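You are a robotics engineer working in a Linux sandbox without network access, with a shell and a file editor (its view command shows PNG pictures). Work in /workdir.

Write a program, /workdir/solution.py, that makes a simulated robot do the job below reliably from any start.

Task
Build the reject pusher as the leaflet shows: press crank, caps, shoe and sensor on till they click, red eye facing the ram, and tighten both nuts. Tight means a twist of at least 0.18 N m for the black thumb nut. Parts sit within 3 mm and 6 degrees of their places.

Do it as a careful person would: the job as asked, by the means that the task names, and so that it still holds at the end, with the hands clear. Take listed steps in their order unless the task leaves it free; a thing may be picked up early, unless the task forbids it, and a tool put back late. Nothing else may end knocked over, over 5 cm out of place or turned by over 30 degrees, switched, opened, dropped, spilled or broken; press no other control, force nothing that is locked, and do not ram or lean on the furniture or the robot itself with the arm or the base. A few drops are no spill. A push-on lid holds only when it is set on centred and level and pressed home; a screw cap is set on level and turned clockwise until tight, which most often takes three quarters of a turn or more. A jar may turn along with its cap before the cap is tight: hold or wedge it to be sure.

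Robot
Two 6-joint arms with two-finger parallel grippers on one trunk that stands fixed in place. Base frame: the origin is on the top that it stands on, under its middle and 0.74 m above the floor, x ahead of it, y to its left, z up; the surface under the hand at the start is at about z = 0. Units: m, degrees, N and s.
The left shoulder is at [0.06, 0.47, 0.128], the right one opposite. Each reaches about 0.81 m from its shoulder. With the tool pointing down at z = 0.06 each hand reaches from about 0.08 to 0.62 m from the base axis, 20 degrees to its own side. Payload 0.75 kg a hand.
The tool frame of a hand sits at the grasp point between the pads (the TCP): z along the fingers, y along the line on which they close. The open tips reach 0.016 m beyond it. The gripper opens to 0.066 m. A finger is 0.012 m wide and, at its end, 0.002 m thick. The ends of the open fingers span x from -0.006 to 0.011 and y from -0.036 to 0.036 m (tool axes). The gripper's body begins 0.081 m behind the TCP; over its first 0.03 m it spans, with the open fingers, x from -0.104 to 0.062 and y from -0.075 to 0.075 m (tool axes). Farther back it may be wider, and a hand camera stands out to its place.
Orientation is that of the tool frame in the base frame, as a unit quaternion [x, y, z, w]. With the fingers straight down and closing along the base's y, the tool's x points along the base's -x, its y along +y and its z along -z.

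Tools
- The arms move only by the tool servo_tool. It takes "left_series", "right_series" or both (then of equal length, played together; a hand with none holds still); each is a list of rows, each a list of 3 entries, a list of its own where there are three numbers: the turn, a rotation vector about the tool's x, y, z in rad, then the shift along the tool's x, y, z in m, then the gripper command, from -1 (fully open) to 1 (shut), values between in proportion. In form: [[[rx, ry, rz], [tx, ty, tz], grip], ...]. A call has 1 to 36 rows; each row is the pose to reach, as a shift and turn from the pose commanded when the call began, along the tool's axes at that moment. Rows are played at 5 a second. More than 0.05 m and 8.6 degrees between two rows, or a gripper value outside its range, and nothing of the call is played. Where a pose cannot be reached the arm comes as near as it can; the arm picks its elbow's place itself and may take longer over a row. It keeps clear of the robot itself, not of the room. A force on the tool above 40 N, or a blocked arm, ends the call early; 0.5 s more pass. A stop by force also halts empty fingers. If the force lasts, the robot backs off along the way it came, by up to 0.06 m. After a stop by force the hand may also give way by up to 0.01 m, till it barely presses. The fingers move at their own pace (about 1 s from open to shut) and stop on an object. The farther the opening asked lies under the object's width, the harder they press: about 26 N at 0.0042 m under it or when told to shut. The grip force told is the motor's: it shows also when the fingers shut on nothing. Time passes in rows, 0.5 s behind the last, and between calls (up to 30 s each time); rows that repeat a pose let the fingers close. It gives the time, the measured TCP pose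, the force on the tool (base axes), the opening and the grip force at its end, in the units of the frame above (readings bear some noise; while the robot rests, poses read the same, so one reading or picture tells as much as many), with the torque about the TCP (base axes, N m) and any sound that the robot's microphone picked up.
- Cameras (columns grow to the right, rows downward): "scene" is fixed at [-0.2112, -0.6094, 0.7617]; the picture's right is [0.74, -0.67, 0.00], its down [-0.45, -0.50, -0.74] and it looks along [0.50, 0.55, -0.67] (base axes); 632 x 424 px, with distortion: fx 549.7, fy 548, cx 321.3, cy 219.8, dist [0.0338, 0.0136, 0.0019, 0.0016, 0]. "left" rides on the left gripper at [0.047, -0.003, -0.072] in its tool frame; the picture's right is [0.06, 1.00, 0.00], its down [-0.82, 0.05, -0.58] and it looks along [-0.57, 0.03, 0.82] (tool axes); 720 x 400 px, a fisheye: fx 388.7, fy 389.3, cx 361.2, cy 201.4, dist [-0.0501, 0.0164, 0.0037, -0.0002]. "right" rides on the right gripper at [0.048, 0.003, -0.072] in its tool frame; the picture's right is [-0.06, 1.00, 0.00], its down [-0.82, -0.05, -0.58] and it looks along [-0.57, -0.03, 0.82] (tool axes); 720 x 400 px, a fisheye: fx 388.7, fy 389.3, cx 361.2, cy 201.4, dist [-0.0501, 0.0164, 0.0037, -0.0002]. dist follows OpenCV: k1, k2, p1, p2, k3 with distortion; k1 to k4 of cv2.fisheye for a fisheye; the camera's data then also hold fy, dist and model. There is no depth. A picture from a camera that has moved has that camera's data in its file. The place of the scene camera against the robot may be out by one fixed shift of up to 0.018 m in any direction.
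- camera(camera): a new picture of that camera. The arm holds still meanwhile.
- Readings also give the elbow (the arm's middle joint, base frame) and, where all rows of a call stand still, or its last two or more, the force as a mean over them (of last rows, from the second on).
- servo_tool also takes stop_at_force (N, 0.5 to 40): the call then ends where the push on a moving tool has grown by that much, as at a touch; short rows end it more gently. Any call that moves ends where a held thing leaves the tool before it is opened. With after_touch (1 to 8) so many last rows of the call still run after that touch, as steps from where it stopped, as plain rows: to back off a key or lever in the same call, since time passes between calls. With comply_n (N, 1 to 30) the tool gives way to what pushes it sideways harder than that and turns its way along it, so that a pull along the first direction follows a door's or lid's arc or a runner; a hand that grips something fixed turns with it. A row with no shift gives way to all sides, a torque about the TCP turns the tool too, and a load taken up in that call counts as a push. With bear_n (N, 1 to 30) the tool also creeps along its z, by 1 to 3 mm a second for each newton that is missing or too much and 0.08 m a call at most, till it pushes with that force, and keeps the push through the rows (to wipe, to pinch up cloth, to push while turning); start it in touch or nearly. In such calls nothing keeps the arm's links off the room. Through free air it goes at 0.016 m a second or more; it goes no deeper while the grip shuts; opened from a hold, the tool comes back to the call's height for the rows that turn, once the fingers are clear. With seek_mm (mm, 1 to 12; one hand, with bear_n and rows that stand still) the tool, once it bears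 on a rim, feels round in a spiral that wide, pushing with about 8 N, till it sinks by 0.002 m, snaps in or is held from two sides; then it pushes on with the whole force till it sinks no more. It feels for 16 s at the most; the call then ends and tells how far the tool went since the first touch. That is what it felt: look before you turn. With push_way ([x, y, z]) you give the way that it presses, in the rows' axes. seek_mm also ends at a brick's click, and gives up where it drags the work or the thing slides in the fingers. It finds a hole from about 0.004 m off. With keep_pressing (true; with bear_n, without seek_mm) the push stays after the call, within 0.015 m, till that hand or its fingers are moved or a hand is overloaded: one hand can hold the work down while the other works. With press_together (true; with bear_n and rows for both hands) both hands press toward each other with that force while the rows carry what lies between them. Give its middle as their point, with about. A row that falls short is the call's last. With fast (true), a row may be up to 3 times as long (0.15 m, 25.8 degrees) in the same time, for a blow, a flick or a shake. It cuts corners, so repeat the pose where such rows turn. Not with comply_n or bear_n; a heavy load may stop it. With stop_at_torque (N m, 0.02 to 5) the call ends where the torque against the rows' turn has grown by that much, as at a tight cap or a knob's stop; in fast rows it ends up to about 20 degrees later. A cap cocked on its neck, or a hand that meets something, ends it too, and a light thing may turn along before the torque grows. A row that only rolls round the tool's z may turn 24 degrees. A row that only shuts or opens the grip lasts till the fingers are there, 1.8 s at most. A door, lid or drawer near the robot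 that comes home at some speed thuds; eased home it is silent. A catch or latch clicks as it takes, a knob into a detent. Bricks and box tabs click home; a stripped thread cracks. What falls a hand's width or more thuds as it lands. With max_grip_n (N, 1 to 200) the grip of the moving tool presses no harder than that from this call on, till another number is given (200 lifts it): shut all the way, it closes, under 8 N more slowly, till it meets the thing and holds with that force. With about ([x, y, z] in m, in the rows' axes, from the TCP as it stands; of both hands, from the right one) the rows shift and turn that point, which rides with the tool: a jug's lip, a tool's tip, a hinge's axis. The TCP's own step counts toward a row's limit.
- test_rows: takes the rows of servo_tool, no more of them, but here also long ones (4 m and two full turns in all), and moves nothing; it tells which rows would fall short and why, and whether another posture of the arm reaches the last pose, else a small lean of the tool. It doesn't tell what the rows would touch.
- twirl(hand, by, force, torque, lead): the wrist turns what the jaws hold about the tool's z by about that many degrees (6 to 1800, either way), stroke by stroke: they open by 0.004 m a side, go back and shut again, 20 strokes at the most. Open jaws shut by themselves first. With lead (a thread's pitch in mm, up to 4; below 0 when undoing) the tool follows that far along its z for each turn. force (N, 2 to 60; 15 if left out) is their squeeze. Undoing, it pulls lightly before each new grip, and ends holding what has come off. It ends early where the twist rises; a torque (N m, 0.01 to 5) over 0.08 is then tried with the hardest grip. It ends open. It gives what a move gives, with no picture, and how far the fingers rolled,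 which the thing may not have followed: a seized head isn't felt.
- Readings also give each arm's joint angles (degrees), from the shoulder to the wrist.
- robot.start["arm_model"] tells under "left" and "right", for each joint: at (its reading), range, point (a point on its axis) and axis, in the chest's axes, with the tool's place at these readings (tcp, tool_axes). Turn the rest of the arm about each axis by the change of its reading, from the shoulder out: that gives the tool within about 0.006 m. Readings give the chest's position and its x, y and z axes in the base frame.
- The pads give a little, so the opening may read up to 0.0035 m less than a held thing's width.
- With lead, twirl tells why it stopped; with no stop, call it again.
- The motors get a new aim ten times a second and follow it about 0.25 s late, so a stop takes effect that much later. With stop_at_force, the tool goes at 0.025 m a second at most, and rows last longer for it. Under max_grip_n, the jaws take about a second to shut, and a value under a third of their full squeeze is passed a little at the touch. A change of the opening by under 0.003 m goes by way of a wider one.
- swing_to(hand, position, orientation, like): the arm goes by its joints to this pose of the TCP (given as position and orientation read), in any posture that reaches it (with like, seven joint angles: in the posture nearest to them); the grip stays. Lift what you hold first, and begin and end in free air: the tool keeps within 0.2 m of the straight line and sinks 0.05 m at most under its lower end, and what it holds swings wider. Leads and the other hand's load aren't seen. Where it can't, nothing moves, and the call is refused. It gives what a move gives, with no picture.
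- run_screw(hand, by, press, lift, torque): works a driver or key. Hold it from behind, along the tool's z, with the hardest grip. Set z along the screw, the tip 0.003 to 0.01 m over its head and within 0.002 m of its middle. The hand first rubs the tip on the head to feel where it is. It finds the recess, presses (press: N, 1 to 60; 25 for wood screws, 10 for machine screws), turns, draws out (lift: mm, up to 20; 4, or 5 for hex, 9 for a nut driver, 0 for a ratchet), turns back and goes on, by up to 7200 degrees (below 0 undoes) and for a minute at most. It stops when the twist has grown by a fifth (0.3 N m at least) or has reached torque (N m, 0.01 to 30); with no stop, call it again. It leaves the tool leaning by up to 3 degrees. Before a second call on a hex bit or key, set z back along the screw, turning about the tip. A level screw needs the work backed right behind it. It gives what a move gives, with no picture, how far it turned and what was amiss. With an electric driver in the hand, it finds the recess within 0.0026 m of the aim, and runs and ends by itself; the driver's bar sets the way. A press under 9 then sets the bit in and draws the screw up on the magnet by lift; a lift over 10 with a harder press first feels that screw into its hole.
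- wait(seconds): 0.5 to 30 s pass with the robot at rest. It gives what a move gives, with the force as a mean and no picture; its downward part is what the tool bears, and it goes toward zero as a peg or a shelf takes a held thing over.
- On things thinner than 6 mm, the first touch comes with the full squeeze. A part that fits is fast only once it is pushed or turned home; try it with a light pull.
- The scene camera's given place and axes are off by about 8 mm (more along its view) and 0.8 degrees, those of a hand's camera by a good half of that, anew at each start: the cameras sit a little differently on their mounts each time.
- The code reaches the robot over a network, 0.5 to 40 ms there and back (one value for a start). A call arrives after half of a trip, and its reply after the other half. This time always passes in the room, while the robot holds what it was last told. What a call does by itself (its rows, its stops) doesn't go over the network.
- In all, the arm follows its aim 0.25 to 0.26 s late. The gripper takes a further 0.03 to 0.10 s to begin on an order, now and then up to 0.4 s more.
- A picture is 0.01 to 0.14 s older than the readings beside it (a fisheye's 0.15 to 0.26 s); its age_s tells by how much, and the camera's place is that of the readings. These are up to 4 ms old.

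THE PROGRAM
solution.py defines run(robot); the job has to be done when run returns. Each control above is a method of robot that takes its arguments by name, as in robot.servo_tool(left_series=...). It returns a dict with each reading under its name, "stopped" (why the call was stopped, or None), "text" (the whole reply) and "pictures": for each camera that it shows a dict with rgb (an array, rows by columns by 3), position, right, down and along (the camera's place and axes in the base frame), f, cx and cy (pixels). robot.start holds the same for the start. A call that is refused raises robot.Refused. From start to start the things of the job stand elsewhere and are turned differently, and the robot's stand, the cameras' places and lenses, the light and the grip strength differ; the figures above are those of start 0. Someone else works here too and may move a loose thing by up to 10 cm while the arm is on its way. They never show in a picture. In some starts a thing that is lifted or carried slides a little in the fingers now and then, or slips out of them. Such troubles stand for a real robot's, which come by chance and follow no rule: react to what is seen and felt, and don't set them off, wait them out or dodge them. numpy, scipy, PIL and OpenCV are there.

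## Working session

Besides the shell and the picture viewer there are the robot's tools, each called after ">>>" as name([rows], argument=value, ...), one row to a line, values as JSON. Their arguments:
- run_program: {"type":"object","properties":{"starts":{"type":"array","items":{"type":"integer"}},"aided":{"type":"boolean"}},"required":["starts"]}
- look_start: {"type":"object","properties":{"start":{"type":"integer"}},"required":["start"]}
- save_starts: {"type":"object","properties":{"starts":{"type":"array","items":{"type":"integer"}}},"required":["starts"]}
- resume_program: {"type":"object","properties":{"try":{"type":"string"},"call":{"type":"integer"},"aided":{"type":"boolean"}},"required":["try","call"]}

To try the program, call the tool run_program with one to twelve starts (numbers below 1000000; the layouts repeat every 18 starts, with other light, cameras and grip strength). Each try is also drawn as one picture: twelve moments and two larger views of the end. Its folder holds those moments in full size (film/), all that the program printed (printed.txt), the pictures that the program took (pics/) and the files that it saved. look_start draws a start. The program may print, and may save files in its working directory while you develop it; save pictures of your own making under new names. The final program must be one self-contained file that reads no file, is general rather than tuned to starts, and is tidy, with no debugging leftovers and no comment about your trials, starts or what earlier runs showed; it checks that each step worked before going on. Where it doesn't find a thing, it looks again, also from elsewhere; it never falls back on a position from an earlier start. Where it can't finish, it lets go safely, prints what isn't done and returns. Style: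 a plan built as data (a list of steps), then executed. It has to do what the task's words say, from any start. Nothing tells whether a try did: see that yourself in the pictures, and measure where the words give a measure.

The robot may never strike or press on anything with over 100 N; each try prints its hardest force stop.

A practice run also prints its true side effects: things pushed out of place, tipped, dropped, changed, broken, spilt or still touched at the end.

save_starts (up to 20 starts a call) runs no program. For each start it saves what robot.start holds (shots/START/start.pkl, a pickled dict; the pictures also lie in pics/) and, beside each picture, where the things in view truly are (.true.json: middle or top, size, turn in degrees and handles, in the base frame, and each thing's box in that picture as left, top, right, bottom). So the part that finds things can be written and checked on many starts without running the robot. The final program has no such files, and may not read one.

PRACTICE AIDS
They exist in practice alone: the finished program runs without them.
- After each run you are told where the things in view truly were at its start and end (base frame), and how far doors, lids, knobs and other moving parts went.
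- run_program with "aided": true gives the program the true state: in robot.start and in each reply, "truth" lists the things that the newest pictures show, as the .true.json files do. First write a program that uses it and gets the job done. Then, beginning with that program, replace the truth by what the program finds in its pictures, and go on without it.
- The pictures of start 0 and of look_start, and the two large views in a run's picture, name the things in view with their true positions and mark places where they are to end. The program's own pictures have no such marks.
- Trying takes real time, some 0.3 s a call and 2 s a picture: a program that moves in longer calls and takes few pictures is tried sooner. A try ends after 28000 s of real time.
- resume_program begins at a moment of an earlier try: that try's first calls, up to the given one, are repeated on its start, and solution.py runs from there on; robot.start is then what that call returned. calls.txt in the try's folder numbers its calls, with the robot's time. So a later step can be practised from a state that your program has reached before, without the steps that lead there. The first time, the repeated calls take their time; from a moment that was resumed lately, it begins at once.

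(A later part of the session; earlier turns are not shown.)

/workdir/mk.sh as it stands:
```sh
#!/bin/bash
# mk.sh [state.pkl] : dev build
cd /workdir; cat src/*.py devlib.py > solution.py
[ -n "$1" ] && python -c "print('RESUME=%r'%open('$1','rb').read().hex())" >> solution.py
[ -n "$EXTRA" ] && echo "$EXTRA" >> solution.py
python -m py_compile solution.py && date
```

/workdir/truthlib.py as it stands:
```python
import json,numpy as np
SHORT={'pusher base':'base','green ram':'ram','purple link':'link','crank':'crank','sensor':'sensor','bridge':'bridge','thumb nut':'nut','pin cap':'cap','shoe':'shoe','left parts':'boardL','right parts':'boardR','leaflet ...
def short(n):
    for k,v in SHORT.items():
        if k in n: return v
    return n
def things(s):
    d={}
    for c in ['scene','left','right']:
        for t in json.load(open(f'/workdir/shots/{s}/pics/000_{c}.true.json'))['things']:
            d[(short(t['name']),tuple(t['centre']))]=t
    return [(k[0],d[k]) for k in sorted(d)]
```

```bash
cd /workdir && cat src/80_work.py src/90_plan.py
```

```text
# ---------------------------------------------------------------- handling parts

PECKS = [0 * Z] + [carry(turn(Z * angle * DEG), radius * MM * X)
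                   for radius, angles in ((0, (0,)), (1.2, (0, 180, 90, 270)), (2.2, (45, 225, 135, 315)))
                   for angle in angles]
FREE_RUN = 5.4 * 360 * DEG  # a nut spins freely for somewhat more than this
TIGHT = 0.24                # N m beyond friction; more than is asked, as the readings are rough
TWIST_RATE = 0.018 / DEG    # N m per radian by which the twist of a seated nut may grow


def pick_up(bench, item, move):
    arm, grip, shape, at = move.arm, move.grip, item.shape, item.at
    bench.go(arm, at @ drawn_back(shape, grip, 0.025))
    for span in (36, 14):
        found = refit(shape, at, arm.look(), leeway([0.05, 0.05, 1], [3, 3, 0.15], at), span, bench.things(item))
        if found.score < 0.25 or norm(found.at[:3, 3] - item.at[:3, 3]) > 0.015:
            raise Setback('it has moved')
        at = found.at
        if abs(arm.gap - move.opening) > 1.5 * MM:
            arm.set_fingers(move.opening)
        arm.settle(at @ drawn_back(shape, grip, 6 * MM), 1.2 * MM)
    if not arm.settle(at @ grip.at, 0.7 * MM):
        raise Setback('the fingers did not get round it')
    held = inverse(arm.tool) @ at
    arm.set_fingers(0)
    if not -4.5 * MM < arm.gap - grip.width < 2.5 * MM:
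        raise Setback('the fingers missed it')
    pinched = held @ grip.at @ shift(PAD)
    arm.load = shape, shift(-Y * pinched[1, 3]) @ turned(held, swing(pinched[:3, 1], Y), pinched[:3, 3])
    bench.loose.remove(item)
    arm.glide(shift(0.024 * Z) @ arm.tool)
    bench.sight_load(arm)


def let_go(arm, by=8 * MM):
    """Opens the fingers by that much, draws them back from what they held, and opens them fully."""
    shape, held = arm.load
    points = carry(held, shape.points)
    arm.set_fingers(arm.gap + by)
    arm.load = None
    arm.glide(arm.tool @ shift(Z * (points[:, 2].min(where=np.abs(points[:, 0]) < 0.022, initial=0) - 0.05)))
    arm.set_fingers(OPEN)


def set_down(bench, arm, target):
    shape, held = arm.load
    tool = target @ inverse(held)
    bench.go(arm, shift(0.022 * Z) @ tool)
    arm.settle(shift(6 * MM * Z) @ tool, 2 * MM)
    arm.lower(shift(-4 * MM * Z) @ tool)
    bench.loose.append(Loose(shape, level(target, carry(target, shape.middle))))
    let_go(arm, 0.02)


def choose_move(bench, part, item, shunned):
    """The move that takes a loose part to its seat, or else to a spot where it is easier to take."""
    def leads_on(grip):
        return way_to_seat([(0, Move(taker, grip, OPEN))], room, part, bench.base, taker)

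    taker = bench.nearest_arm((bench.base @ part.seat)[:3, 3])
    for graze in (0, 2 * MM):
        room = bench.room(item, graze)
        takes = ways_to_take(bench.arms, room, part, item.at, shunned)
        move = way_to_seat(takes, room, part, bench.base, taker)
        for up in [up for up in part.shape.rests if up[2] > 0.99 or abs(up[2]) < 0.01]:
            move = move or way_to_spot(takes, room, part, up, taker, item.at[:3, 3], leads_on)
        if move:
            return move
    raise Lost('no hand can get at it')


def fetch(bench, part, tried):
    """Gets the part into a hand that can mount it, by way of a better spot where need be.

    Grips tried before are shunned, and those used now are added to them.
    """
    goal, shunned = (bench.base @ part.seat)[:3, 3], tuple(tried)
    items = [item for item in bench.loose if item.shape is part.shape]
    if not items:
        raise Lost('it was not found')
    item = min(items, key=lambda item: norm(item.at[:3, 3] - goal))
    for _ in range(6):
        bench.inspect(item)
        move = choose_move(bench, part, item, shunned)
        tried.append(move.grip)
        pick_up(bench, item, move)
        if move.seat is not None:
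            return move
        set_down(bench, move.arm, move.target)
        item = bench.loose[-1]
    raise Setback('it could not be set upright within reach')


def over(bench, move, offset):
    """The tool's pose that holds the part at an offset from its seat."""
    return bench.base @ shift(offset) @ move.seat @ inverse(move.arm.load[1])


def line_up(bench, part, move, height):
    """Brings the held part to a height over its seat, till a new picture changes nothing."""
    arm = move.arm
    for _ in range(4):
        goal, holes = over(bench, move, height * Z), carry(arm.load[1], np.array(part.holes) * MM)
        arm.settle(goal, 0.6 * MM, holes)
        bench.sight(arm)
        if np.abs(carry(over(bench, move, height * Z), holes) - carry(goal, holes))[:, :2].max() < 0.5 * MM:
            break


def put_on(bench, part, move):
    """Lines the held part up over its seat by sight and lowers it, feeling for the way in.

    A nut goes on so short a way that, in doubt, the height of its stud is felt too.
    """
    arm, pecks, stud_top = move.arm, list(PECKS), 0
    if part.turns:
        pecks.insert(1, 4.5 * MM * (move.seat @ move.grip.at)[:3, 1])
    bench.go(arm, over(bench, move, max(CRUISE - part.seat[2, 3], part.entry + 0.02) * Z))
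    bench.sight(arm)
    for aside in pecks:
        line_up(bench, part, move, part.entry + 5 * MM)
        arm.settle(over(bench, move, aside + (part.entry + 3 * MM) * Z), 0.5 * MM,
                   carry(arm.load[1], np.array(part.holes) * MM))
        arm.lower(over(bench, move, aside - 2 * MM * Z))
        height, rim = arm.tool[2, 3], over(bench, move, part.entry * Z)[2, 3]
        stud_top = max(stud_top, height, rim)
        if arm.clicked or height < (stud_top - 2 * MM if part.turns else rim - 0.45 * part.entry):
            return
        arm.glide(shift(4 * MM * Z) @ arm.tool, free=False)
    raise Setback('it would not go on')


def centre_ram(bench):
    """Shifts the ram along its slide by closing the fingers where its pin belongs, unless that is covered."""
    arm = bench.nearest_arm(bench.base[:3, 3])
    for _, move in ways_to_take([arm], bench.room(PARTS['ram']), RAM_PIN, bench.base @ RAM_PIN.seat)[:1]:
        tools = [RAM_PIN.seat @ at for at in (drawn_back(RAM, move.grip, 0.02), move.grip.at)]
        bench.go(arm, bench.base @ tools[0])
        arm.set_fingers(move.opening)
        for within in (1 * MM, 0.4 * MM):
            bench.mend_base(arm.look(), [(RAM, bench.base @ RAM_PIN.seat)] * ('ram' not in bench.mounted))
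            arm.settle(bench.base @ tools[1], within)
        arm.set_fingers(0)
        pinched = abs(arm.gap - move.grip.width) < 4 * MM
        arm.set_fingers(move.opening)
        arm.glide(bench.base @ tools[0])
        arm.set_fingers(OPEN)
        if not pinched:
            raise Setback("the fingers missed the ram's pin")
    return arm


def confirm(bench, part, arm):
    """Makes sure by sight that a part sits on its seat."""
    found = bench.measure(arm, part)
    if found.score < 0.33:
        raise Lost('it does not show in its place')
    miss = untwist(inverse(part.seat) @ found.at)
    if max(norm(miss[3:5]), miss[5]) > 3 * MM or norm(miss[:2 if len(part.twins) > 2 else 3]) > 5 * DEG:
        if part is not bench.threaded:
            bench.loose.append(Loose(part.shape, bench.base @ found.at))
        raise Setback('it does not sit right')


def roll_range(bench, arm, opening):
    """Between which angles the last joint can turn the hand where it is."""
    room, joints = Room(bench.stand + bench.leaflet), arm.joints + arm.offsets
    barred = [angle for angle in np.arange(-165, 166, 5) * DEG
              if not room.fits(arm.forward(np.r_[joints[:5], angle]), opening, 6 * MM)]
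    return (max([angle for angle in barred if angle < joints[5]], default=-165 * DEG) + 5 * DEG,
            min([angle for angle in barred if angle >= joints[5]], default=165 * DEG) - 5 * DEG)


def screw_down(bench, part, arm):
    """Turns a nut on its stud stroke by stroke: fast through its free run, then step by step till it is tight."""
    def hold(angle, lift=0.0):
        upright = bench.base @ part.seat @ shift((22.5 * MM + lift) * Z) @ DOWN
        return arm.forward(np.r_[arm.solve(upright)[:5], angle])

    opening, twists = 36 * MM, [0.06] * 3
    arm.release(opening)
    if not arm.load:
        bench.go(arm, max((hold(angle * DEG, 0.03) for angle in range(-150, 151, 50)),
                          key=lambda tool: bench.room().gap(PALM, tool)))
    arm.load = None
    first, last = roll_range(bench, arm, opening)
    for _ in range(int(12 * 360 * DEG / max(last - first, 90 * DEG))):
        arm.roll(first - arm.command[5])
        bench.mend_base(arm.look(), bench.assembly()[-1:])
        if not arm.settle(hold(first), 0.8 * MM, [0 * Z]):
            raise Setback('the fingers did not get round it')
        arm.set_fingers(0)
        if arm.gap < 20 * MM:
            bench.threaded = None
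            raise Lost('it fell off its stud')
        if spin := min(bench.free_run, last - first):
            bench.free_run -= spin
            arm.push(3)
            arm.roll(spin, stop_at_torque=0.25)
        while not bench.free_run and arm.command[5] < last - 10 * DEG and arm.gap > 22 * MM:
            enough = TIGHT + min(np.median(twists), 0.09)
            arm.roll(np.clip((enough - twists[-1]) / TWIST_RATE, 4 * DEG, 13 * DEG))
            twists.append(arm.reading('torque')[2])
            if np.mean(sorted(twists)[-3:]) > enough:
                arm.release(opening)
                arm.glide(shift(0.03 * Z) @ arm.tool)
                arm.set_fingers(OPEN)
                return
        arm.release(opening)
    raise Setback('it did not get tight')


def free_hands(bench):
    """Draws the hands back to their homes after a setback."""
    for arm in sorted(bench.arms, key=lambda arm: arm.tool[2, 3]):
        if arm.load:
            arm.set_fingers(0)
            if arm.gap < 4 * MM:
                arm.load, bench.stale = None, True
        elif arm.grip == 1:
            arm.release(arm.gap + 0.01)
        if arm.tool[2, 3] < 0.12:
            arm.glide(shift(0.03 * Z) @ arm.tool if arm.load else arm.tool @ shift(-0.03 * Z), free=False)
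        bench.park(arm)
        arm.reset(arm.home)
        if not arm.load:
            arm.set_fingers(OPEN)


def unload(bench):
    """Sets down what the hands still hold."""
    for arm in [arm for arm in bench.arms if arm.load]:
        shape, held = arm.load
        part = next(part for part in PARTS.values() if part.shape is shape)
        takes = [(0, Move(arm, Grip(inverse(held) @ shift(-3 * MM * Z), arm.gap, 0, True, 0), OPEN))]
        moves = (way_to_spot(takes, bench.room(), part, up, arm, arm.tool[:3, 3]) for up in shape.rests)
        if not (move := next(filter(None, moves), None)):
            raise Lost('there is no spot to set it down')
        set_down(bench, arm, move.target)


# ---------------------------------------------------------------- the steps

def get_ready(bench, _part, _tried):
    for arm in bench.arms:
        arm.find_camera()
        arm.reset(arm.home)
    bench.survey(calibrate=True)


def press_on(bench, part, tried):
    move = fetch(bench, part, tried)
    arm = move.arm
    put_on(bench, part, move)
    if not arm.clicked:
        arm.press()
    if not arm.clicked:
        raise Setback('it did not click')
    let_go(arm)
    confirm(bench, part, arm)
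    if not arm.clicked:
        bench.loose.append(Loose(part.shape, bench.base @ part.seat))
        raise Setback('it popped loose')


def lay_on(bench, part, tried):
    move = fetch(bench, part, tried)
    put_on(bench, part, move)
    let_go(move.arm)
    confirm(bench, part, move.arm)


def lay_in_slide(bench, part, tried):
    move = fetch(bench, part, tried)
    put_on(bench, part, move)
    let_go(move.arm)
    confirm(bench, part, centre_ram(bench))


def lay_on_pins(bench, part, tried):
    centre_ram(bench)
    lay_on(bench, part, tried)


def screw_on(bench, part, tried):
    if part is bench.threaded:
        arm = bench.nearest_arm((bench.base @ part.seat)[:3, 3])
    else:
        move = fetch(bench, part, tried)
        put_on(bench, part, move)
        arm, bench.threaded, bench.free_run = move.arm, part, FREE_RUN
    screw_down(bench, part, arm)
    confirm(bench, part, arm)
    bench.threaded = None


PLAN = [
    (get_ready, 'survey'),
    (press_on, 'sensor'),
    (press_on, 'crank'),
    (lay_in_slide, 'ram'),
    (lay_on, 'bridge'),
    (screw_on, 'first nut'),
    (screw_on, 'second nut'),
    (lay_on_pins, 'link'),
    (press_on, 'crank cap'),
    (press_on, 'ram cap'),
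    (press_on, 'shoe'),
]
TRIES = 6


def attempt(robot, bench, action, name):
    """Does a step, again after each setback. Tells whether it got done."""
    part, tried = PARTS.get(name), []
    for count in range(TRIES):
        bench.retries = count
        try:
            if count:
                free_hands(bench)
            if part and bench.stale:
                bench.survey()
            unload(bench)
            action(bench, part, tried)
        except (Setback, robot.Refused) as setback:
            print(f'{name}: {setback}')
            bench.stale |= isinstance(setback, Lost)
        else:
            bench.mounted += (name,) if part else ()
            return True
    return False


def stand_clear(robot, bench, troubled):
    """Leaves both hands empty and away from the work."""
    for count in range(3):
        try:
            if troubled or count:
                free_hands(bench)
            unload(bench)
            for arm in bench.arms:
                bench.park(arm)
            return
        except (Setback, robot.Refused) as setback:
            print(f'standing clear: {setback}')


def run(robot):
    bench, steps = Bench(robot), list(PLAN)
    while steps and attempt(robot, bench, *steps[0]):
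        steps.pop(0)
    stand_clear(robot, bench, troubled=bool(steps))
    if steps:
        print('Not done:', ', '.join(name for _, name in steps))
```

```bash
cd /workdir && cat src/10_head.py src/35_parts.py src/45_find.py; cat devlib.py
```

```text
"""Builds the reject pusher as its leaflet shows.

The hand cameras find the base and the parts by fitting edge models of them. Each part is
picked up (stood up or passed to the other hand first where need be), lined up with its seat
by sight, pressed or screwed home, and checked. PLAN, near the end, lists the steps.
Lengths are in metres and angles in radians, except in the drawings of the parts (mm).
"""
import re
from collections import Counter
from dataclasses import dataclass, field, replace
from functools import cache, cached_property, lru_cache
from itertools import combinations, pairwise, product

import cv2
import numpy as np
from numpy.linalg import norm
from scipy.linalg import block_diag
from scipy.optimize import least_squares
from scipy.spatial.transform import Rotation

MM = 0.001
DEG = np.pi / 180
X, Y, Z = np.eye(3)


class Setback(Exception):
    """A step went wrong, and may be tried again."""


class Lost(Setback):
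    """Something is not where it was last seen, so the table has to be looked over anew."""


# ---------------------------------------------------------------- poses (4 x 4 matrices)

def pose(axes=np.eye(3), origin=(0, 0, 0)):
    result = np.eye(4)
    result[:3, :3], result[:3, 3] = axes, origin
    return result


def shift(vector):
    return pose(origin=vector)


def turn(vector):
    return pose(cv2.Rodrigues(np.asarray(vector, float))[0])


def inverse(p):
    return pose(p[:3, :3].T, -p[:3, :3].T @ p[:3, 3])


def carry(p, points):
    return np.asarray(points) @ p[:3, :3].T + p[:3, 3]


def twist(six):
    """The pose of a rotation vector followed by a position."""
    return shift(six[3:]) @ turn(six[:3])


def untwist(p):
    return np.r_[Rotation.from_matrix(p[:3, :3]).as_rotvec(), p[:3, 3]]


def unit(v):
    return v / (norm(v, axis=-1, keepdims=True) + 1e-12)


def turned(p, vector, about=None):
    """p turned about one of the outer frame's directions, through its origin or a given point."""
    about = p[:3, 3] if about is None else about
    return shift(about) @ turn(vector) @ shift(-about) @ p


def swing(a, b):
    """The shortest rotation vector that takes direction a to direction b."""
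    axis = np.cross(a, b)
    return unit(axis) * np.arctan2(norm(axis), np.dot(a, b))


def between(a, b):
    """The angle between two directions."""
    return norm(swing(a, b)) if np.dot(unit(a), unit(b)) > -0.999 else np.pi


def heading(v):
    return np.arctan2(v[1], v[0])


def wrap(angle):
    return (angle + np.pi) % (2 * np.pi) - np.pi


def ramp(value, zero, one):
    return np.clip((value - zero) / (one - zero), 0, 1)


# ---------------------------------------------------------------- the parts and their seats

PAD = np.array([3.5, 0, 12]) * MM  # the point of the tool that takes hold, near the fingertips
ALL_ROUND = range(0, 360, 15)
LEANS = [0] + [side * lean for lean in (15, 30, 37, 45, 53, 60, 75, 90) for side in (-1, 1)]


@dataclass
class Pinch:
    """A place to take a part: a point (mm), the headings of the hand (degrees) and the width (mm)."""
    point: tuple
    headings: tuple
    width: float
    spare: bool = False  # good only for moving the part to a better spot


@dataclass(eq=False)
class Grip:
    at: np.ndarray  # the tool in the part's frame
    width: float
    lean: float
    spare: bool
    cost: float


@dataclass(eq=False)
class Part:
    name: str
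    shape: Shape
    seat: np.ndarray              # its pose on the base when mounted
    entry: float                  # how far above the seat it first meets its pins or walls
    pinches: tuple
    twins: tuple = (0,)           # the turns (degrees) that leave it the same
    holes: tuple = ((0, 0, 0),)   # its points that have to be lined up (mm)
    turns: bool = False           # whether it is held on its axis, to be turned
    topple: float = 20 * DEG      # the tilt from which it safely settles when let go

    @cached_property
    def grips(self):
        pad = PAD * [not self.turns, 1, 1]
        return [Grip(shift(np.array(pinch.point) * MM + Z * rise * MM) @ turn(Z * way * DEG) @ turn(Y * lean * DEG)
                     @ DOWN @ shift(-(PAD if lean else pad)), pinch.width * MM, abs(lean) * DEG,
                     pinch.spare or abs(lean) > (0 if self.turns else 30), 0.3 * rise + 0.25 * rank)
                for rank, pinch in enumerate(self.pinches)
                for way, lean, rise in product(pinch.headings, LEANS, (0, 2.5))]


def seat(x, y, z, yaw=0.0):
    return shift(np.array([x, y, z]) * MM) @ turn(Z * yaw * DEG)


ALONG, ACROSS = (0, 180), (90, 270)
PARTS = {part.name: part for part in (
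    Part('sensor', SENSOR, seat(-19.9, 41.15, 18), 8.2 * MM,
         (Pinch((0, 0, 22), ALONG, 14.5), Pinch((0, 0, 22), ACROSS, 20)),
         holes=((-10, 0, 0), (10, 0, 0)), topple=8 * DEG),
    Part('crank', CRANK, seat(-75, 0, 36), 11.2 * MM,
         (Pinch((0, 0, 6.5), ALL_ROUND, 60), Pinch((0, 18, 19), ALL_ROUND[::2], 8, spare=True))),
    Part('ram', RAM, seat(57.95, 0, 28), 20.5 * MM,
         (Pinch((-30, 0, 10), ALONG, 24), Pinch((0, 0, 10), ALONG, 24, spare=True),
          Pinch((35, 0, 10), ALONG, 24, spare=True), Pinch((54.1, 0, 29), ACROSS, 10, spare=True),
          Pinch((-55, 0, 29), ACROSS, 8, spare=True)), holes=((-55, 0, 0), (10, 0, 0))),
    Part('bridge', BRIDGE, seat(62.45, 0, 48.5), 18.1 * MM,
         (Pinch((0, 0, 6.5), ACROSS, 30), Pinch((0, -25, 6.5), ACROSS, 30, spare=True),
          Pinch((0, 25, 6.5), ACROSS, 30, spare=True)), ALONG, ((0, -31, 0), (0, 31, 0))),
    *[Part(name, NUT, seat(62.45, y, 58.4), 8.2 * MM, (Pinch((0, 0, 9), ALL_ROUND, 25.5),), ALL_ROUND[::2],
           turns=True, topple=15 * DEG)
      for name, y in (('first nut', 31.05), ('second nut', -31.05))],
    Part('link', LINK, seat(-36.03, 9, 48, -13), 16 * MM,
         (Pinch((0, 0, 5), ALONG, 18),), ALONG, ((-40, 0, 0), (40, 0, 0))),
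    *[Part(name, CAP, seat(x, y, 56.5), 7.5 * MM, (Pinch((0, 0, 8), ALL_ROUND, 18),), ALL_ROUND)
      for name, x, y in (('crank cap', -75, 18), ('ram cap', 2.95, 0))],
    Part('shoe', SHOE, seat(119.05, 0, 48), 16 * MM,
         (Pinch((-7, 0, 11), ALONG, 52), Pinch((-5.5, 0, 11), ACROSS, 27, spare=True)), holes=((-7, 0, 0),)))}
RAM_PIN = replace(PARTS['ram'], pinches=PARTS['ram'].pinches[-1:])


@cache
def built(names):
    """The base with these parts on it, as one shape."""
    return Shape(*BASE.prisms, *[prism.moved(PARTS[name].seat) for name in names for prism in PARTS[name].shape.prisms],
                 spacing=2.5)


# ---------------------------------------------------------------- finding things on the table

TABLE = np.array([[-0.07, -0.56], [0.62, 0.58]])
PROPPED = [unit(Z + 0.2 * side) for side in (X, Y, -X, -Y)]  # what points up in a part that lies half on a board


def spots(shape, views, count, slop=3 * MM, area=TABLE, floor=4 * MM):
    """The upright poses at which the views together show the shape's upper outline best."""
    prism = shape.prisms[0]
    cell = max(2.5 * MM, slop / 3)
    grid = np.dstack(np.meshgrid(*[np.arange(*span, cell) for span in area.T], indexing='ij'))
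    grid = np.dstack([grid, np.full(grid.shape[:2], floor + min(prism.high - 2, 18) * MM)]).astype(np.float32)
    ways = circle(0, 0, 1, 12).astype(np.float32)
    met, seen = np.zeros((*grid.shape[:2], len(ways)), np.float32), np.full(grid.shape[:2], 0.5, np.float32)
    spread = cv2.getStructuringElement(cv2.MORPH_ELLIPSE, (2 * round(slop / cell) + 1,) * 2)
    for view in views:
        pixels = view.project(grid)
        shown = view.shows(pixels) * ramp(norm(grid - view.place[:3, 3], axis=2), 0.7, 0.45).astype(np.float32)
        slope = np.dstack(np.gradient(likeness(view.colours(pixels), prism.paint)))
        slope /= norm(slope, axis=2, keepdims=True) + 0.1
        met += cv2.dilate(np.maximum(-slope @ ways.T - 0.15, 0) * shown[..., None], spread)
        seen += shown
    met = cv2.GaussianBlur(met / seen[..., None], (0, 0), slop / cell / 2)
    met = np.tanh((met - 0.5 * met.mean(2, keepdims=True)) / 0.2)
    rim = np.flatnonzero((shape.owners == 0) & (np.abs(shape.ways[:, 2]) < 0.5) & ~shape.rims)
    rim = rim[::len(rim) // 48 + 1]
    pad = int(shape.radius / cell) + 2
    rows, columns = seen.shape
    met = np.pad(met.transpose(2, 0, 1), ((0, 0), (pad, pad), (pad, pad)))
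    best, yaws, found = np.full(seen.shape, -np.inf), np.zeros(seen.shape), []
    for yaw in np.linspace(0, 2 * np.pi, int(np.clip(shape.radius / MM * 1.2, 16, 90)), endpoint=False):
        cells = np.rint(carry(turn(Z * yaw), shape.points[rim])[:, :2] / cell).astype(int) + pad
        facings = (carry(turn(Z * yaw), shape.first[rim])[:, :2] @ ways.T).argmax(1)
        score = sum(met[way, row:row + rows, column:column + columns] for (row, column), way in zip(cells, facings))
        best, yaws = np.maximum(best, score), np.where(score > best, yaw, yaws)
    for _ in range(count):
        peak = np.unravel_index(best.argmax(), best.shape)
        found.append(shift([*grid[peak][:2], floor]) @ turn(Z * yaws[peak]))
        best[norm(grid - grid[peak], axis=2) < shape.radius + 4 * MM] = -np.inf
    return found


def on_table(at):
    return shift(at[:3, 3] * [1, 1, 0]) @ turn(Z * heading(at[:3, 0]))


def share_shown(shape, at, view):
    return view.shows(view.project(carry(at, shape.points[::10]))).mean()


def best_views(shape, at, views):
    """The three views that show the most of a large thing from the nearest."""
    return sorted(views, key=lambda view: norm(view.place[:3, 3] - at[:3, 3]) - share_shown(shape, at, view))[:3]


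def sight_base(shape, at, view):
    """The base in a view whose own place may be out by some centimetres."""
    guesses = [shift(Z * height * MM) @ turned(at, Z * angle * DEG)
               for angle, height in product(range(-10, 11, 5), (-12, 0, 12))]
    return hunt(shape, guesses, view, 60, leeway(5, 20))


def find_base(shape, views):
    best = Fit(None, 0.35)
    for spot, angle in product(spots(BASE, views, 3, 15 * MM), (0, np.pi)):
        at = turned(spot, Z * angle)
        for view in best_views(BASE, at, views):
            found = sight_base(shape, at, view)
            if found.share > 0.5 and found.score > best.score:
                best = found
    if best.at is None:
        raise Lost('the base was not found')
    return on_table(best.at)


def find_boards(views):
    """The poses of the two boards, which lie flat on the table."""
    found, flat = [], leeway([0.02, 0.02, 8], [8, 8, 0.5])
    for spot in spots(BOARD, views, 3, floor=0):
        guesses = [spot @ twist([0, 0, 2 * yaw * DEG, 4 * x * MM, 4 * y * MM, 0])
                   for yaw, x, y in product((-1, 0, 1), repeat=3)]
        near = best_views(BOARD, spot, views)
        found.append(max(fit(BOARD, at, near, flat, 6) for at in guesses))
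    return [board.at for board in sorted(found)[-2:] if board.score > 0.15]


def crossings(first, second, pixels, other_pixels):
    """Where the rays of matched pixels of two views meet, for those that do."""
    a, b = first.rays(pixels) @ first.place[:3, :3].T, second.rays(other_pixels) @ second.place[:3, :3].T
    apart, across = second.place[:3, 3] - first.place[:3, 3], np.cross(a, b)
    depth = np.sum(np.cross(apart, b) * across, 1) / (np.sum(across ** 2, 1) + 1e-12)
    meet = (np.abs(unit(across) @ apart) < 2 * MM) & (norm(across, axis=1) > 0.12)
    return (first.place[:3, 3] + a * depth[:, None])[meet]


def find_leaflet(views):
    """The leaning leaflet as a solid, from points of its print that several views share."""
    sift, features, points = cv2.SIFT_create(contrastThreshold=0.015, sigma=1.2), [], [np.zeros((0, 3))]
    for view in views:
        if view.place[0, 2] > 0:
            keys, looks = sift.detectAndCompute(view.rgb, (~view.blocked).astype(np.uint8))
            if len(keys) > 10:
                features.append((view, np.array([key.pt for key in keys]), looks))
    for (first, pixels, looks), (second, other_pixels, other_looks) in combinations(features, 2):
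        pairs = np.array([(a.queryIdx, a.trainIdx) for a, b in cv2.BFMatcher().knnMatch(looks, other_looks, k=2)
                          if a.distance < 0.75 * b.distance], int).reshape(-1, 2)
        points.append(crossings(first, second, pixels[pairs[:, 0]], other_pixels[pairs[:, 1]]))
    points = np.vstack(points)
    points = points[(points[:, 2] > 0.02) & (points[:, 0] > 0.3) & (norm(points, axis=1) < 0.8)]
    high = points[:, 2] > 0.07
    if high.sum() < 20:
        raise Lost('the leaflet was not found')
    faces = []
    for yaw in np.arange(-45, 46) * DEG:
        ahead, aside, height = carry(turn(-Z * yaw), points).T
        foot = ahead - height * np.tan(27 * DEG)
        middle = np.median(foot[high])
        faces.append((aside[np.abs(foot - middle) < 4 * MM], middle, yaw))
    aside, ahead, yaw = max(faces, key=lambda face: len(face[0]))
    right, left = np.sort(aside)[[1, -2]]
    unseen = max(0.4 - (left - right), 0)
    return leaflet(436 + unseen / MM), turn(Z * yaw) @ shift([ahead, (left + right) / 2, 0])


def triangulate(shape, guess, views, span, others):
    """Shifts a guessed pose to where its outline sits best in all views. Gives how well, and the pose."""
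    middle = carry(guess, shape.middle)
    scores, poses = zip(*[slide(shape, guess, view, span, others) for view in views])
    moves = np.array([carry(at, shape.middle) - middle for at in poses])
    rays = unit(middle + moves - [view.place[:3, 3] for view in views])
    across = np.eye(3) - rays[:, :, None] * rays[:, None]
    move = np.linalg.solve(np.einsum('v,vij->ij', scores, across) + 0.002 * np.eye(3),
                           np.einsum('v,vij,vj->i', scores, across, moves))
    misses = norm(np.einsum('vij,vj->vi', across, moves - move), axis=1)
    return np.mean(scores / (1 + (misses / (6 * MM)) ** 2)), shift(move) @ guess


def level(at, about):
    """The pose with its most upright axis set truly upright."""
    axis = at[:3, np.abs(at[2, :3]).argmax()]
    return turned(at, swing(axis * np.sign(axis[2]), Z), about)


def identify(shape, foot, views, span, others=(), yaw=0.0, rests=None):
    """How the shape lies near a point, as the three nearest views of that point show it."""
    views = [view for view in views if view.shows(view.project(foot + ring(circle(0, 0, 0.004, 4), 0.006))).all()]
    views = sorted(views, key=lambda view: -norm(view.place[:3, 3] - foot))[-3:]
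    others = [(other, at) for other, at in others if other.gap(carry(inverse(at), [foot])) < shape.radius + 0.07]
    if not views:
        return Fit(shift(foot))

    def rated(result):
        upright = ramp(result.at[2, 2], 0.8, 0.95)
        sunk = ramp(carry(result.at, shape.points)[:, 2].min(), -6 * MM, -14 * MM)
        core = carry(result.at, 0.6 * shape.points[::20] + 0.4 * shape.middle)
        inside = ramp(sum(np.mean(other.gap(carry(inverse(at), core)) < 0) for other, at in others), 0.05, 0.4)
        result.score *= ((0.7 + 0.6 * marked(shape, result.at, views)) * (0.9 + 0.1 * upright)
                         * (1 - 0.5 * max(sunk, inside)))
        return result

    def fitted(at):
        return fit(shape, at, views, leeway(8, 8), 8, others)

    found = []
    for up in rests or [*shape.rests, *PROPPED]:
        tries = [triangulate(shape, shape.laid(up, yaw + angle, foot), views, span, others)
                 for angle in np.arange(0, 360, 15 if shape.radius < 0.045 else 10) * DEG]
        found += sorted(rated(Fit(at, score)) for score, at in tries)[-3:]
    best = max(rated(fitted(guess.at)) for guess in found)
    if not rests and len(shape.prisms[0].outline) > 12:  # a round body says little about its turn
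        best = rated(max(fitted(best.at @ turn(Z * angle * DEG)) for angle in ALL_ROUND))
    flat = level(best.at, carry(best.at, shape.middle))
    flat = rated(fit(shape, flat, views, leeway([0.02, 0.02, 8], 8, flat), 6, others))
    return flat if flat.score > best.score - 0.02 else best


# ---- dev helpers
import pickle, time, sys, traceback
cv2.setNumThreads(1); import resource
LOG=open('log.txt','w'); REC=[]; DEV={'calls':0,'t':0,'truth':{}}
np.set_printoptions(precision=1,suppress=True,linewidth=220)
def say(*a,**k): LOG.write(f"[{DEV['calls']}|{DEV['t']:.0f}s|p{len(REC)-1}] "+' '.join(map(str,a))+'\n'); LOG.flush()
def print(*a): say('PRINT',*a)
def extra(r): return [l[:150] for l in r['text'].split('\n') if l and not l.startswith(('left_','right_','chest','time_s','hardest press','stops so far','head pan')) and 'joints allow' not in l]
def six(T): return untwist(T)*np.r_[[1/DEG]*3,[1000]*3]
MOT=[]
def save(): pickle.dump(REC,open('log.pkl','wb')); pickle.dump(MOT,open('mot.pkl','wb'))
def sname(sh): return next((k for k,v in globals().items() if v is sh),'BASE' if sh.paint=='plate' else '?')
def hook(owner,name,after=None,before=None):
    f=getattr(owner,name) if owner else globals()[name]
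    def g(*a,**k):
        def safe(h,*a,**k):
            try: h and h(*a,**k)
            except Exception: say('HOOK',traceback.format_exc()[-200:])
        safe(before,*a,**k)
        r=f(*a,**k)
        safe(after,r,*a,**k)
        return r
    g.__name__=name
    setattr(owner,name,g) if owner else globals().__setitem__(name,g)
class Spy:
    def __init__(s,r): s.r=r; s.start=r.start; s.Refused=r.Refused
    def __getattr__(s,n):
        def f(**k):
            DEV['calls']+=1; r=getattr(s.r,n)(**k); DEV['t']=r.get('time_s') or DEV['t']
            if n=='camera': DEV['pic']=(DEV['calls'],k['camera'],{a:b for a,b in r['pictures'][k['camera']].items() if a!='rgb'},r.get('truth'))
            elif n!='test_rows' and extra(r): say('  ~',*set(extra(r)))
            return r
        return f
def _look(v,a):
    c,side,pic,truth=DEV['pic']; v.idx=len(REC)
    tag=[f.name for f in traceback.extract_stack() if f.name in('look_round','survey','inspect','pick_up','set_down','put_on','confirm','centre_ram','screw_down')]
    REC.append(dict(call=c,side=side,pic=pic,truth=truth,gains=a.gains,place=v.place,tool=a.tool,gap=a.gap,joints=a.joints,tag=tag[-1] if tag else '',fits=[]))
hook(Arm,'look',_look)
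def _pre(a,path,free=True): DEV['aim']=(np.array(path[-1])-a.offsets,free,len(path))
hook(Arm,'follow',None,_pre)
def _play0(a,commands,**k): DEV['before']=(a.joints,a.command,DEV['t'])
def _play(r,a,commands,**k):
    MOT.append(dict(call=DEV['calls'],side=a.side,q0=DEV['before'][0],c0=DEV['before'][1],dt=DEV['t']-DEV['before'][2],cmds=np.array(commands),q=a.joints,aim=DEV.pop('aim',None),slack=a.slack.copy(),sag=a.sag.copy(),F=a.reading('wrist_force'),T=a.reading('torque'),load=a.load and sname(a.load[0]),who=[f.name for f in traceback.extract_stack() if f.name!='g'][-5:-1]))
hook(Arm,'play',_play,_play0)
def solids(o): return [(sname(s),at) for s,at in o]
def _meas(f,b,a,part):
    for r in REC[-2:]: r['fits'].append((sname(part.shape),r['fits'][0][1]@f.at,f.score,None,[]))
    say('  SEAT',part.name,f'score {f.score:.2f} n{f.count}',six(inverse(part.seat)@f.at),'clicked',a.clicked)
hook(Bench,'measure',_meas)
def _refit(f,shape,at,view,firm,span,others=(),**k):
    REC[view.idx]['fits'].append((sname(shape),f.at,f.score,at,solids(others))); say('    refit',sname(shape),f'{f.score:.2f} n{f.count}',six(inverse(at)@f.at))
hook(None,'refit',_refit)
def _ident(f,shape,foot,views,span,others=(),yaw=0,rests=None):
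    if sys._getframe(3).f_code.co_name=='search': return
    for v in views: REC[v.idx]['fits'].append((sname(shape),f.at,f.score,None,solids(others)))
    if views: REC[views[-1].idx]['ident']=(sname(shape),foot,[v.idx for v in views],solids(others),yaw)
    say('  identify',sname(shape),f'{f.score:.2f} marks {marked(shape,f.at,views):.2f} tilt {between(f.at[:3,2],Z)/DEG:.0f} yaw {heading(f.at[:3,0])/DEG:.0f}',carry(f.at,shape.middle)*1000,f'foot {carry(f.at,shape.points)[:,2].min()*1000:.1f}',len(views))
hook(None,'identify',_ident)
def _cal(r,b,shots):
    for a,j,v in shots: REC[v.idx]['place']=v.place; REC[v.idx]['tool']=v.place@inverse(a.mount)
    say('cal',*[a.offsets/DEG for a in b.arms],six(b.base)[2:5])
hook(Bench,'calibrate',_cal)
hook(Bench,'take_stock',lambda r,b,v: say('stock',*[f'{sname(i.shape)}{(carry(i.at,i.shape.middle)*1000).round().astype(int)}' for i in b.loose],len(b.boards),'boards; base',six(b.base)[2:5]))
hook(None,'pick_up',lambda r,b,i,m: say('  held',six(m.arm.load[1]@m.grip.at),'gap',m.arm.gap,m.arm.reading('gripper_force')),
     lambda b,i,m: say(' pick',m.arm.side,f'w{m.grip.width*1000:.0f} open{m.opening*1000:.0f} lean{m.grip.lean/DEG:.0f} cost{m.grip.cost:.1f}','q',m.arm.solve(i.at@m.grip.at)/DEG,'->','seat' if m.seat is not None else m.target[:3,3]*1000,m.arm.solve(m.target@m.grip.at)/DEG))
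hook(Arm,'lower',lambda r,a,g: say('  lowered; left',(a.tool[:3,3]-g[:3,3])*1000,'F',a.reading('wrist_force')),lambda a,g: say('  lower from',(a.tool[:3,3]-g[:3,3])*1000))
hook(Arm,'push',lambda r,a,F: F and say('  push',F,f'z {a.tool[2,3]*1000:.1f}',a.reading('wrist_force')))
hook(Arm,'roll',lambda r,a,by,**k: a.grip>.9 and say('    roll',f'{by/DEG:.0f} to {a.joints[5]/DEG:.0f}',a.tool[:3,3]*1000,a.reading('wrist_force'),a.reading('torque')[2],a.gap))
hook(Arm,'settle',lambda r,a,g,w,*k: r or say('    UNSETTLED',six(inverse(g)@a.tool)))
def _state(robot,bench,action,name):
    say('STEP',name,f'cpu {time.process_time():.0f} rss {resource.getrusage(0).ru_maxrss>>10}',time.strftime('%H:%M:%S')); save()
    st=dict(arms=[{k:v for k,v in a.__dict__.items() if k not in('robot','reply','load')} for a in bench.arms],base=bench.base,mounted=bench.mounted,boards=[i.at for i in bench.boards],
            leaflet=[(s.most[1]*2000,at) for s,at in bench.leaflet],loose=[(sname(i.shape),i.at) for i in bench.loose],name=name,replies=[{k:v for k,v in a.reply.items() if k not in('pictures','truth')} for a in bench.arms])
    pickle.dump(st,open(f"state_{DEV['calls']}.pkl",'wb'))
hook(None,'attempt',None,_state)
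hook(None,'free_hands',None,lambda b:(say('free_hands'),save()))
RESUME=None
def _init(r,b,robot):
    if RESUME:
        st=pickle.loads(bytes.fromhex(RESUME))
        for a,d,rep in zip(b.arms,st['arms'],st['replies']): a.__dict__.update(d); a.reply=rep
        b.stale=False; b.base,b.mounted,b.boards=st['base'],tuple(st['mounted']),[Loose(BOARD,at) for at in st['boards']]
        b.leaflet=[(leaflet(w),at) for w,at in st['leaflet']]; b.loose=[Loose(globals()[n],at) for n,at in st['loose']]
        del PLAN[:[s[1] for s in PLAN].index(st['name'])]
hook(Bench,'__init__',_init)
_run=run
def run(robot):
    try: _run(Spy(robot))
    except Exception: say('CRASH',traceback.format_exc()[-900:])
    say('END',f'cpu {time.process_time():.0f}'); save()
hook(Arm,'shies',lambda r,a,t,g: r and DEV.__setitem__('shy',DEV.get('shy',0)+1))
hook(None,'ways_to_take',lambda r,*a: DEV.get('shy') and say('  shied',DEV.pop('shy'),'left',len(r)))
```

```bash
cd /workdir && ./mk.sh && timeout 500 python sim.py 'range(3)' 1 2>&1 | tail -20
```

```text
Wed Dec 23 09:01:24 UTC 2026
0: | cap R30/30 | cap R14/15 13s 290.0
1: | bridge R15/15 | nut R6/0w26>[ 0.47 -0.42]t90 R30/45w26>[ 0.46 -0.43]t15 R | cap R13/15 | shoe R30/30 16s 325.8
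2: | nut R15/15w26>[ 0.39 -0.43]t0 R 19s 315.2
```

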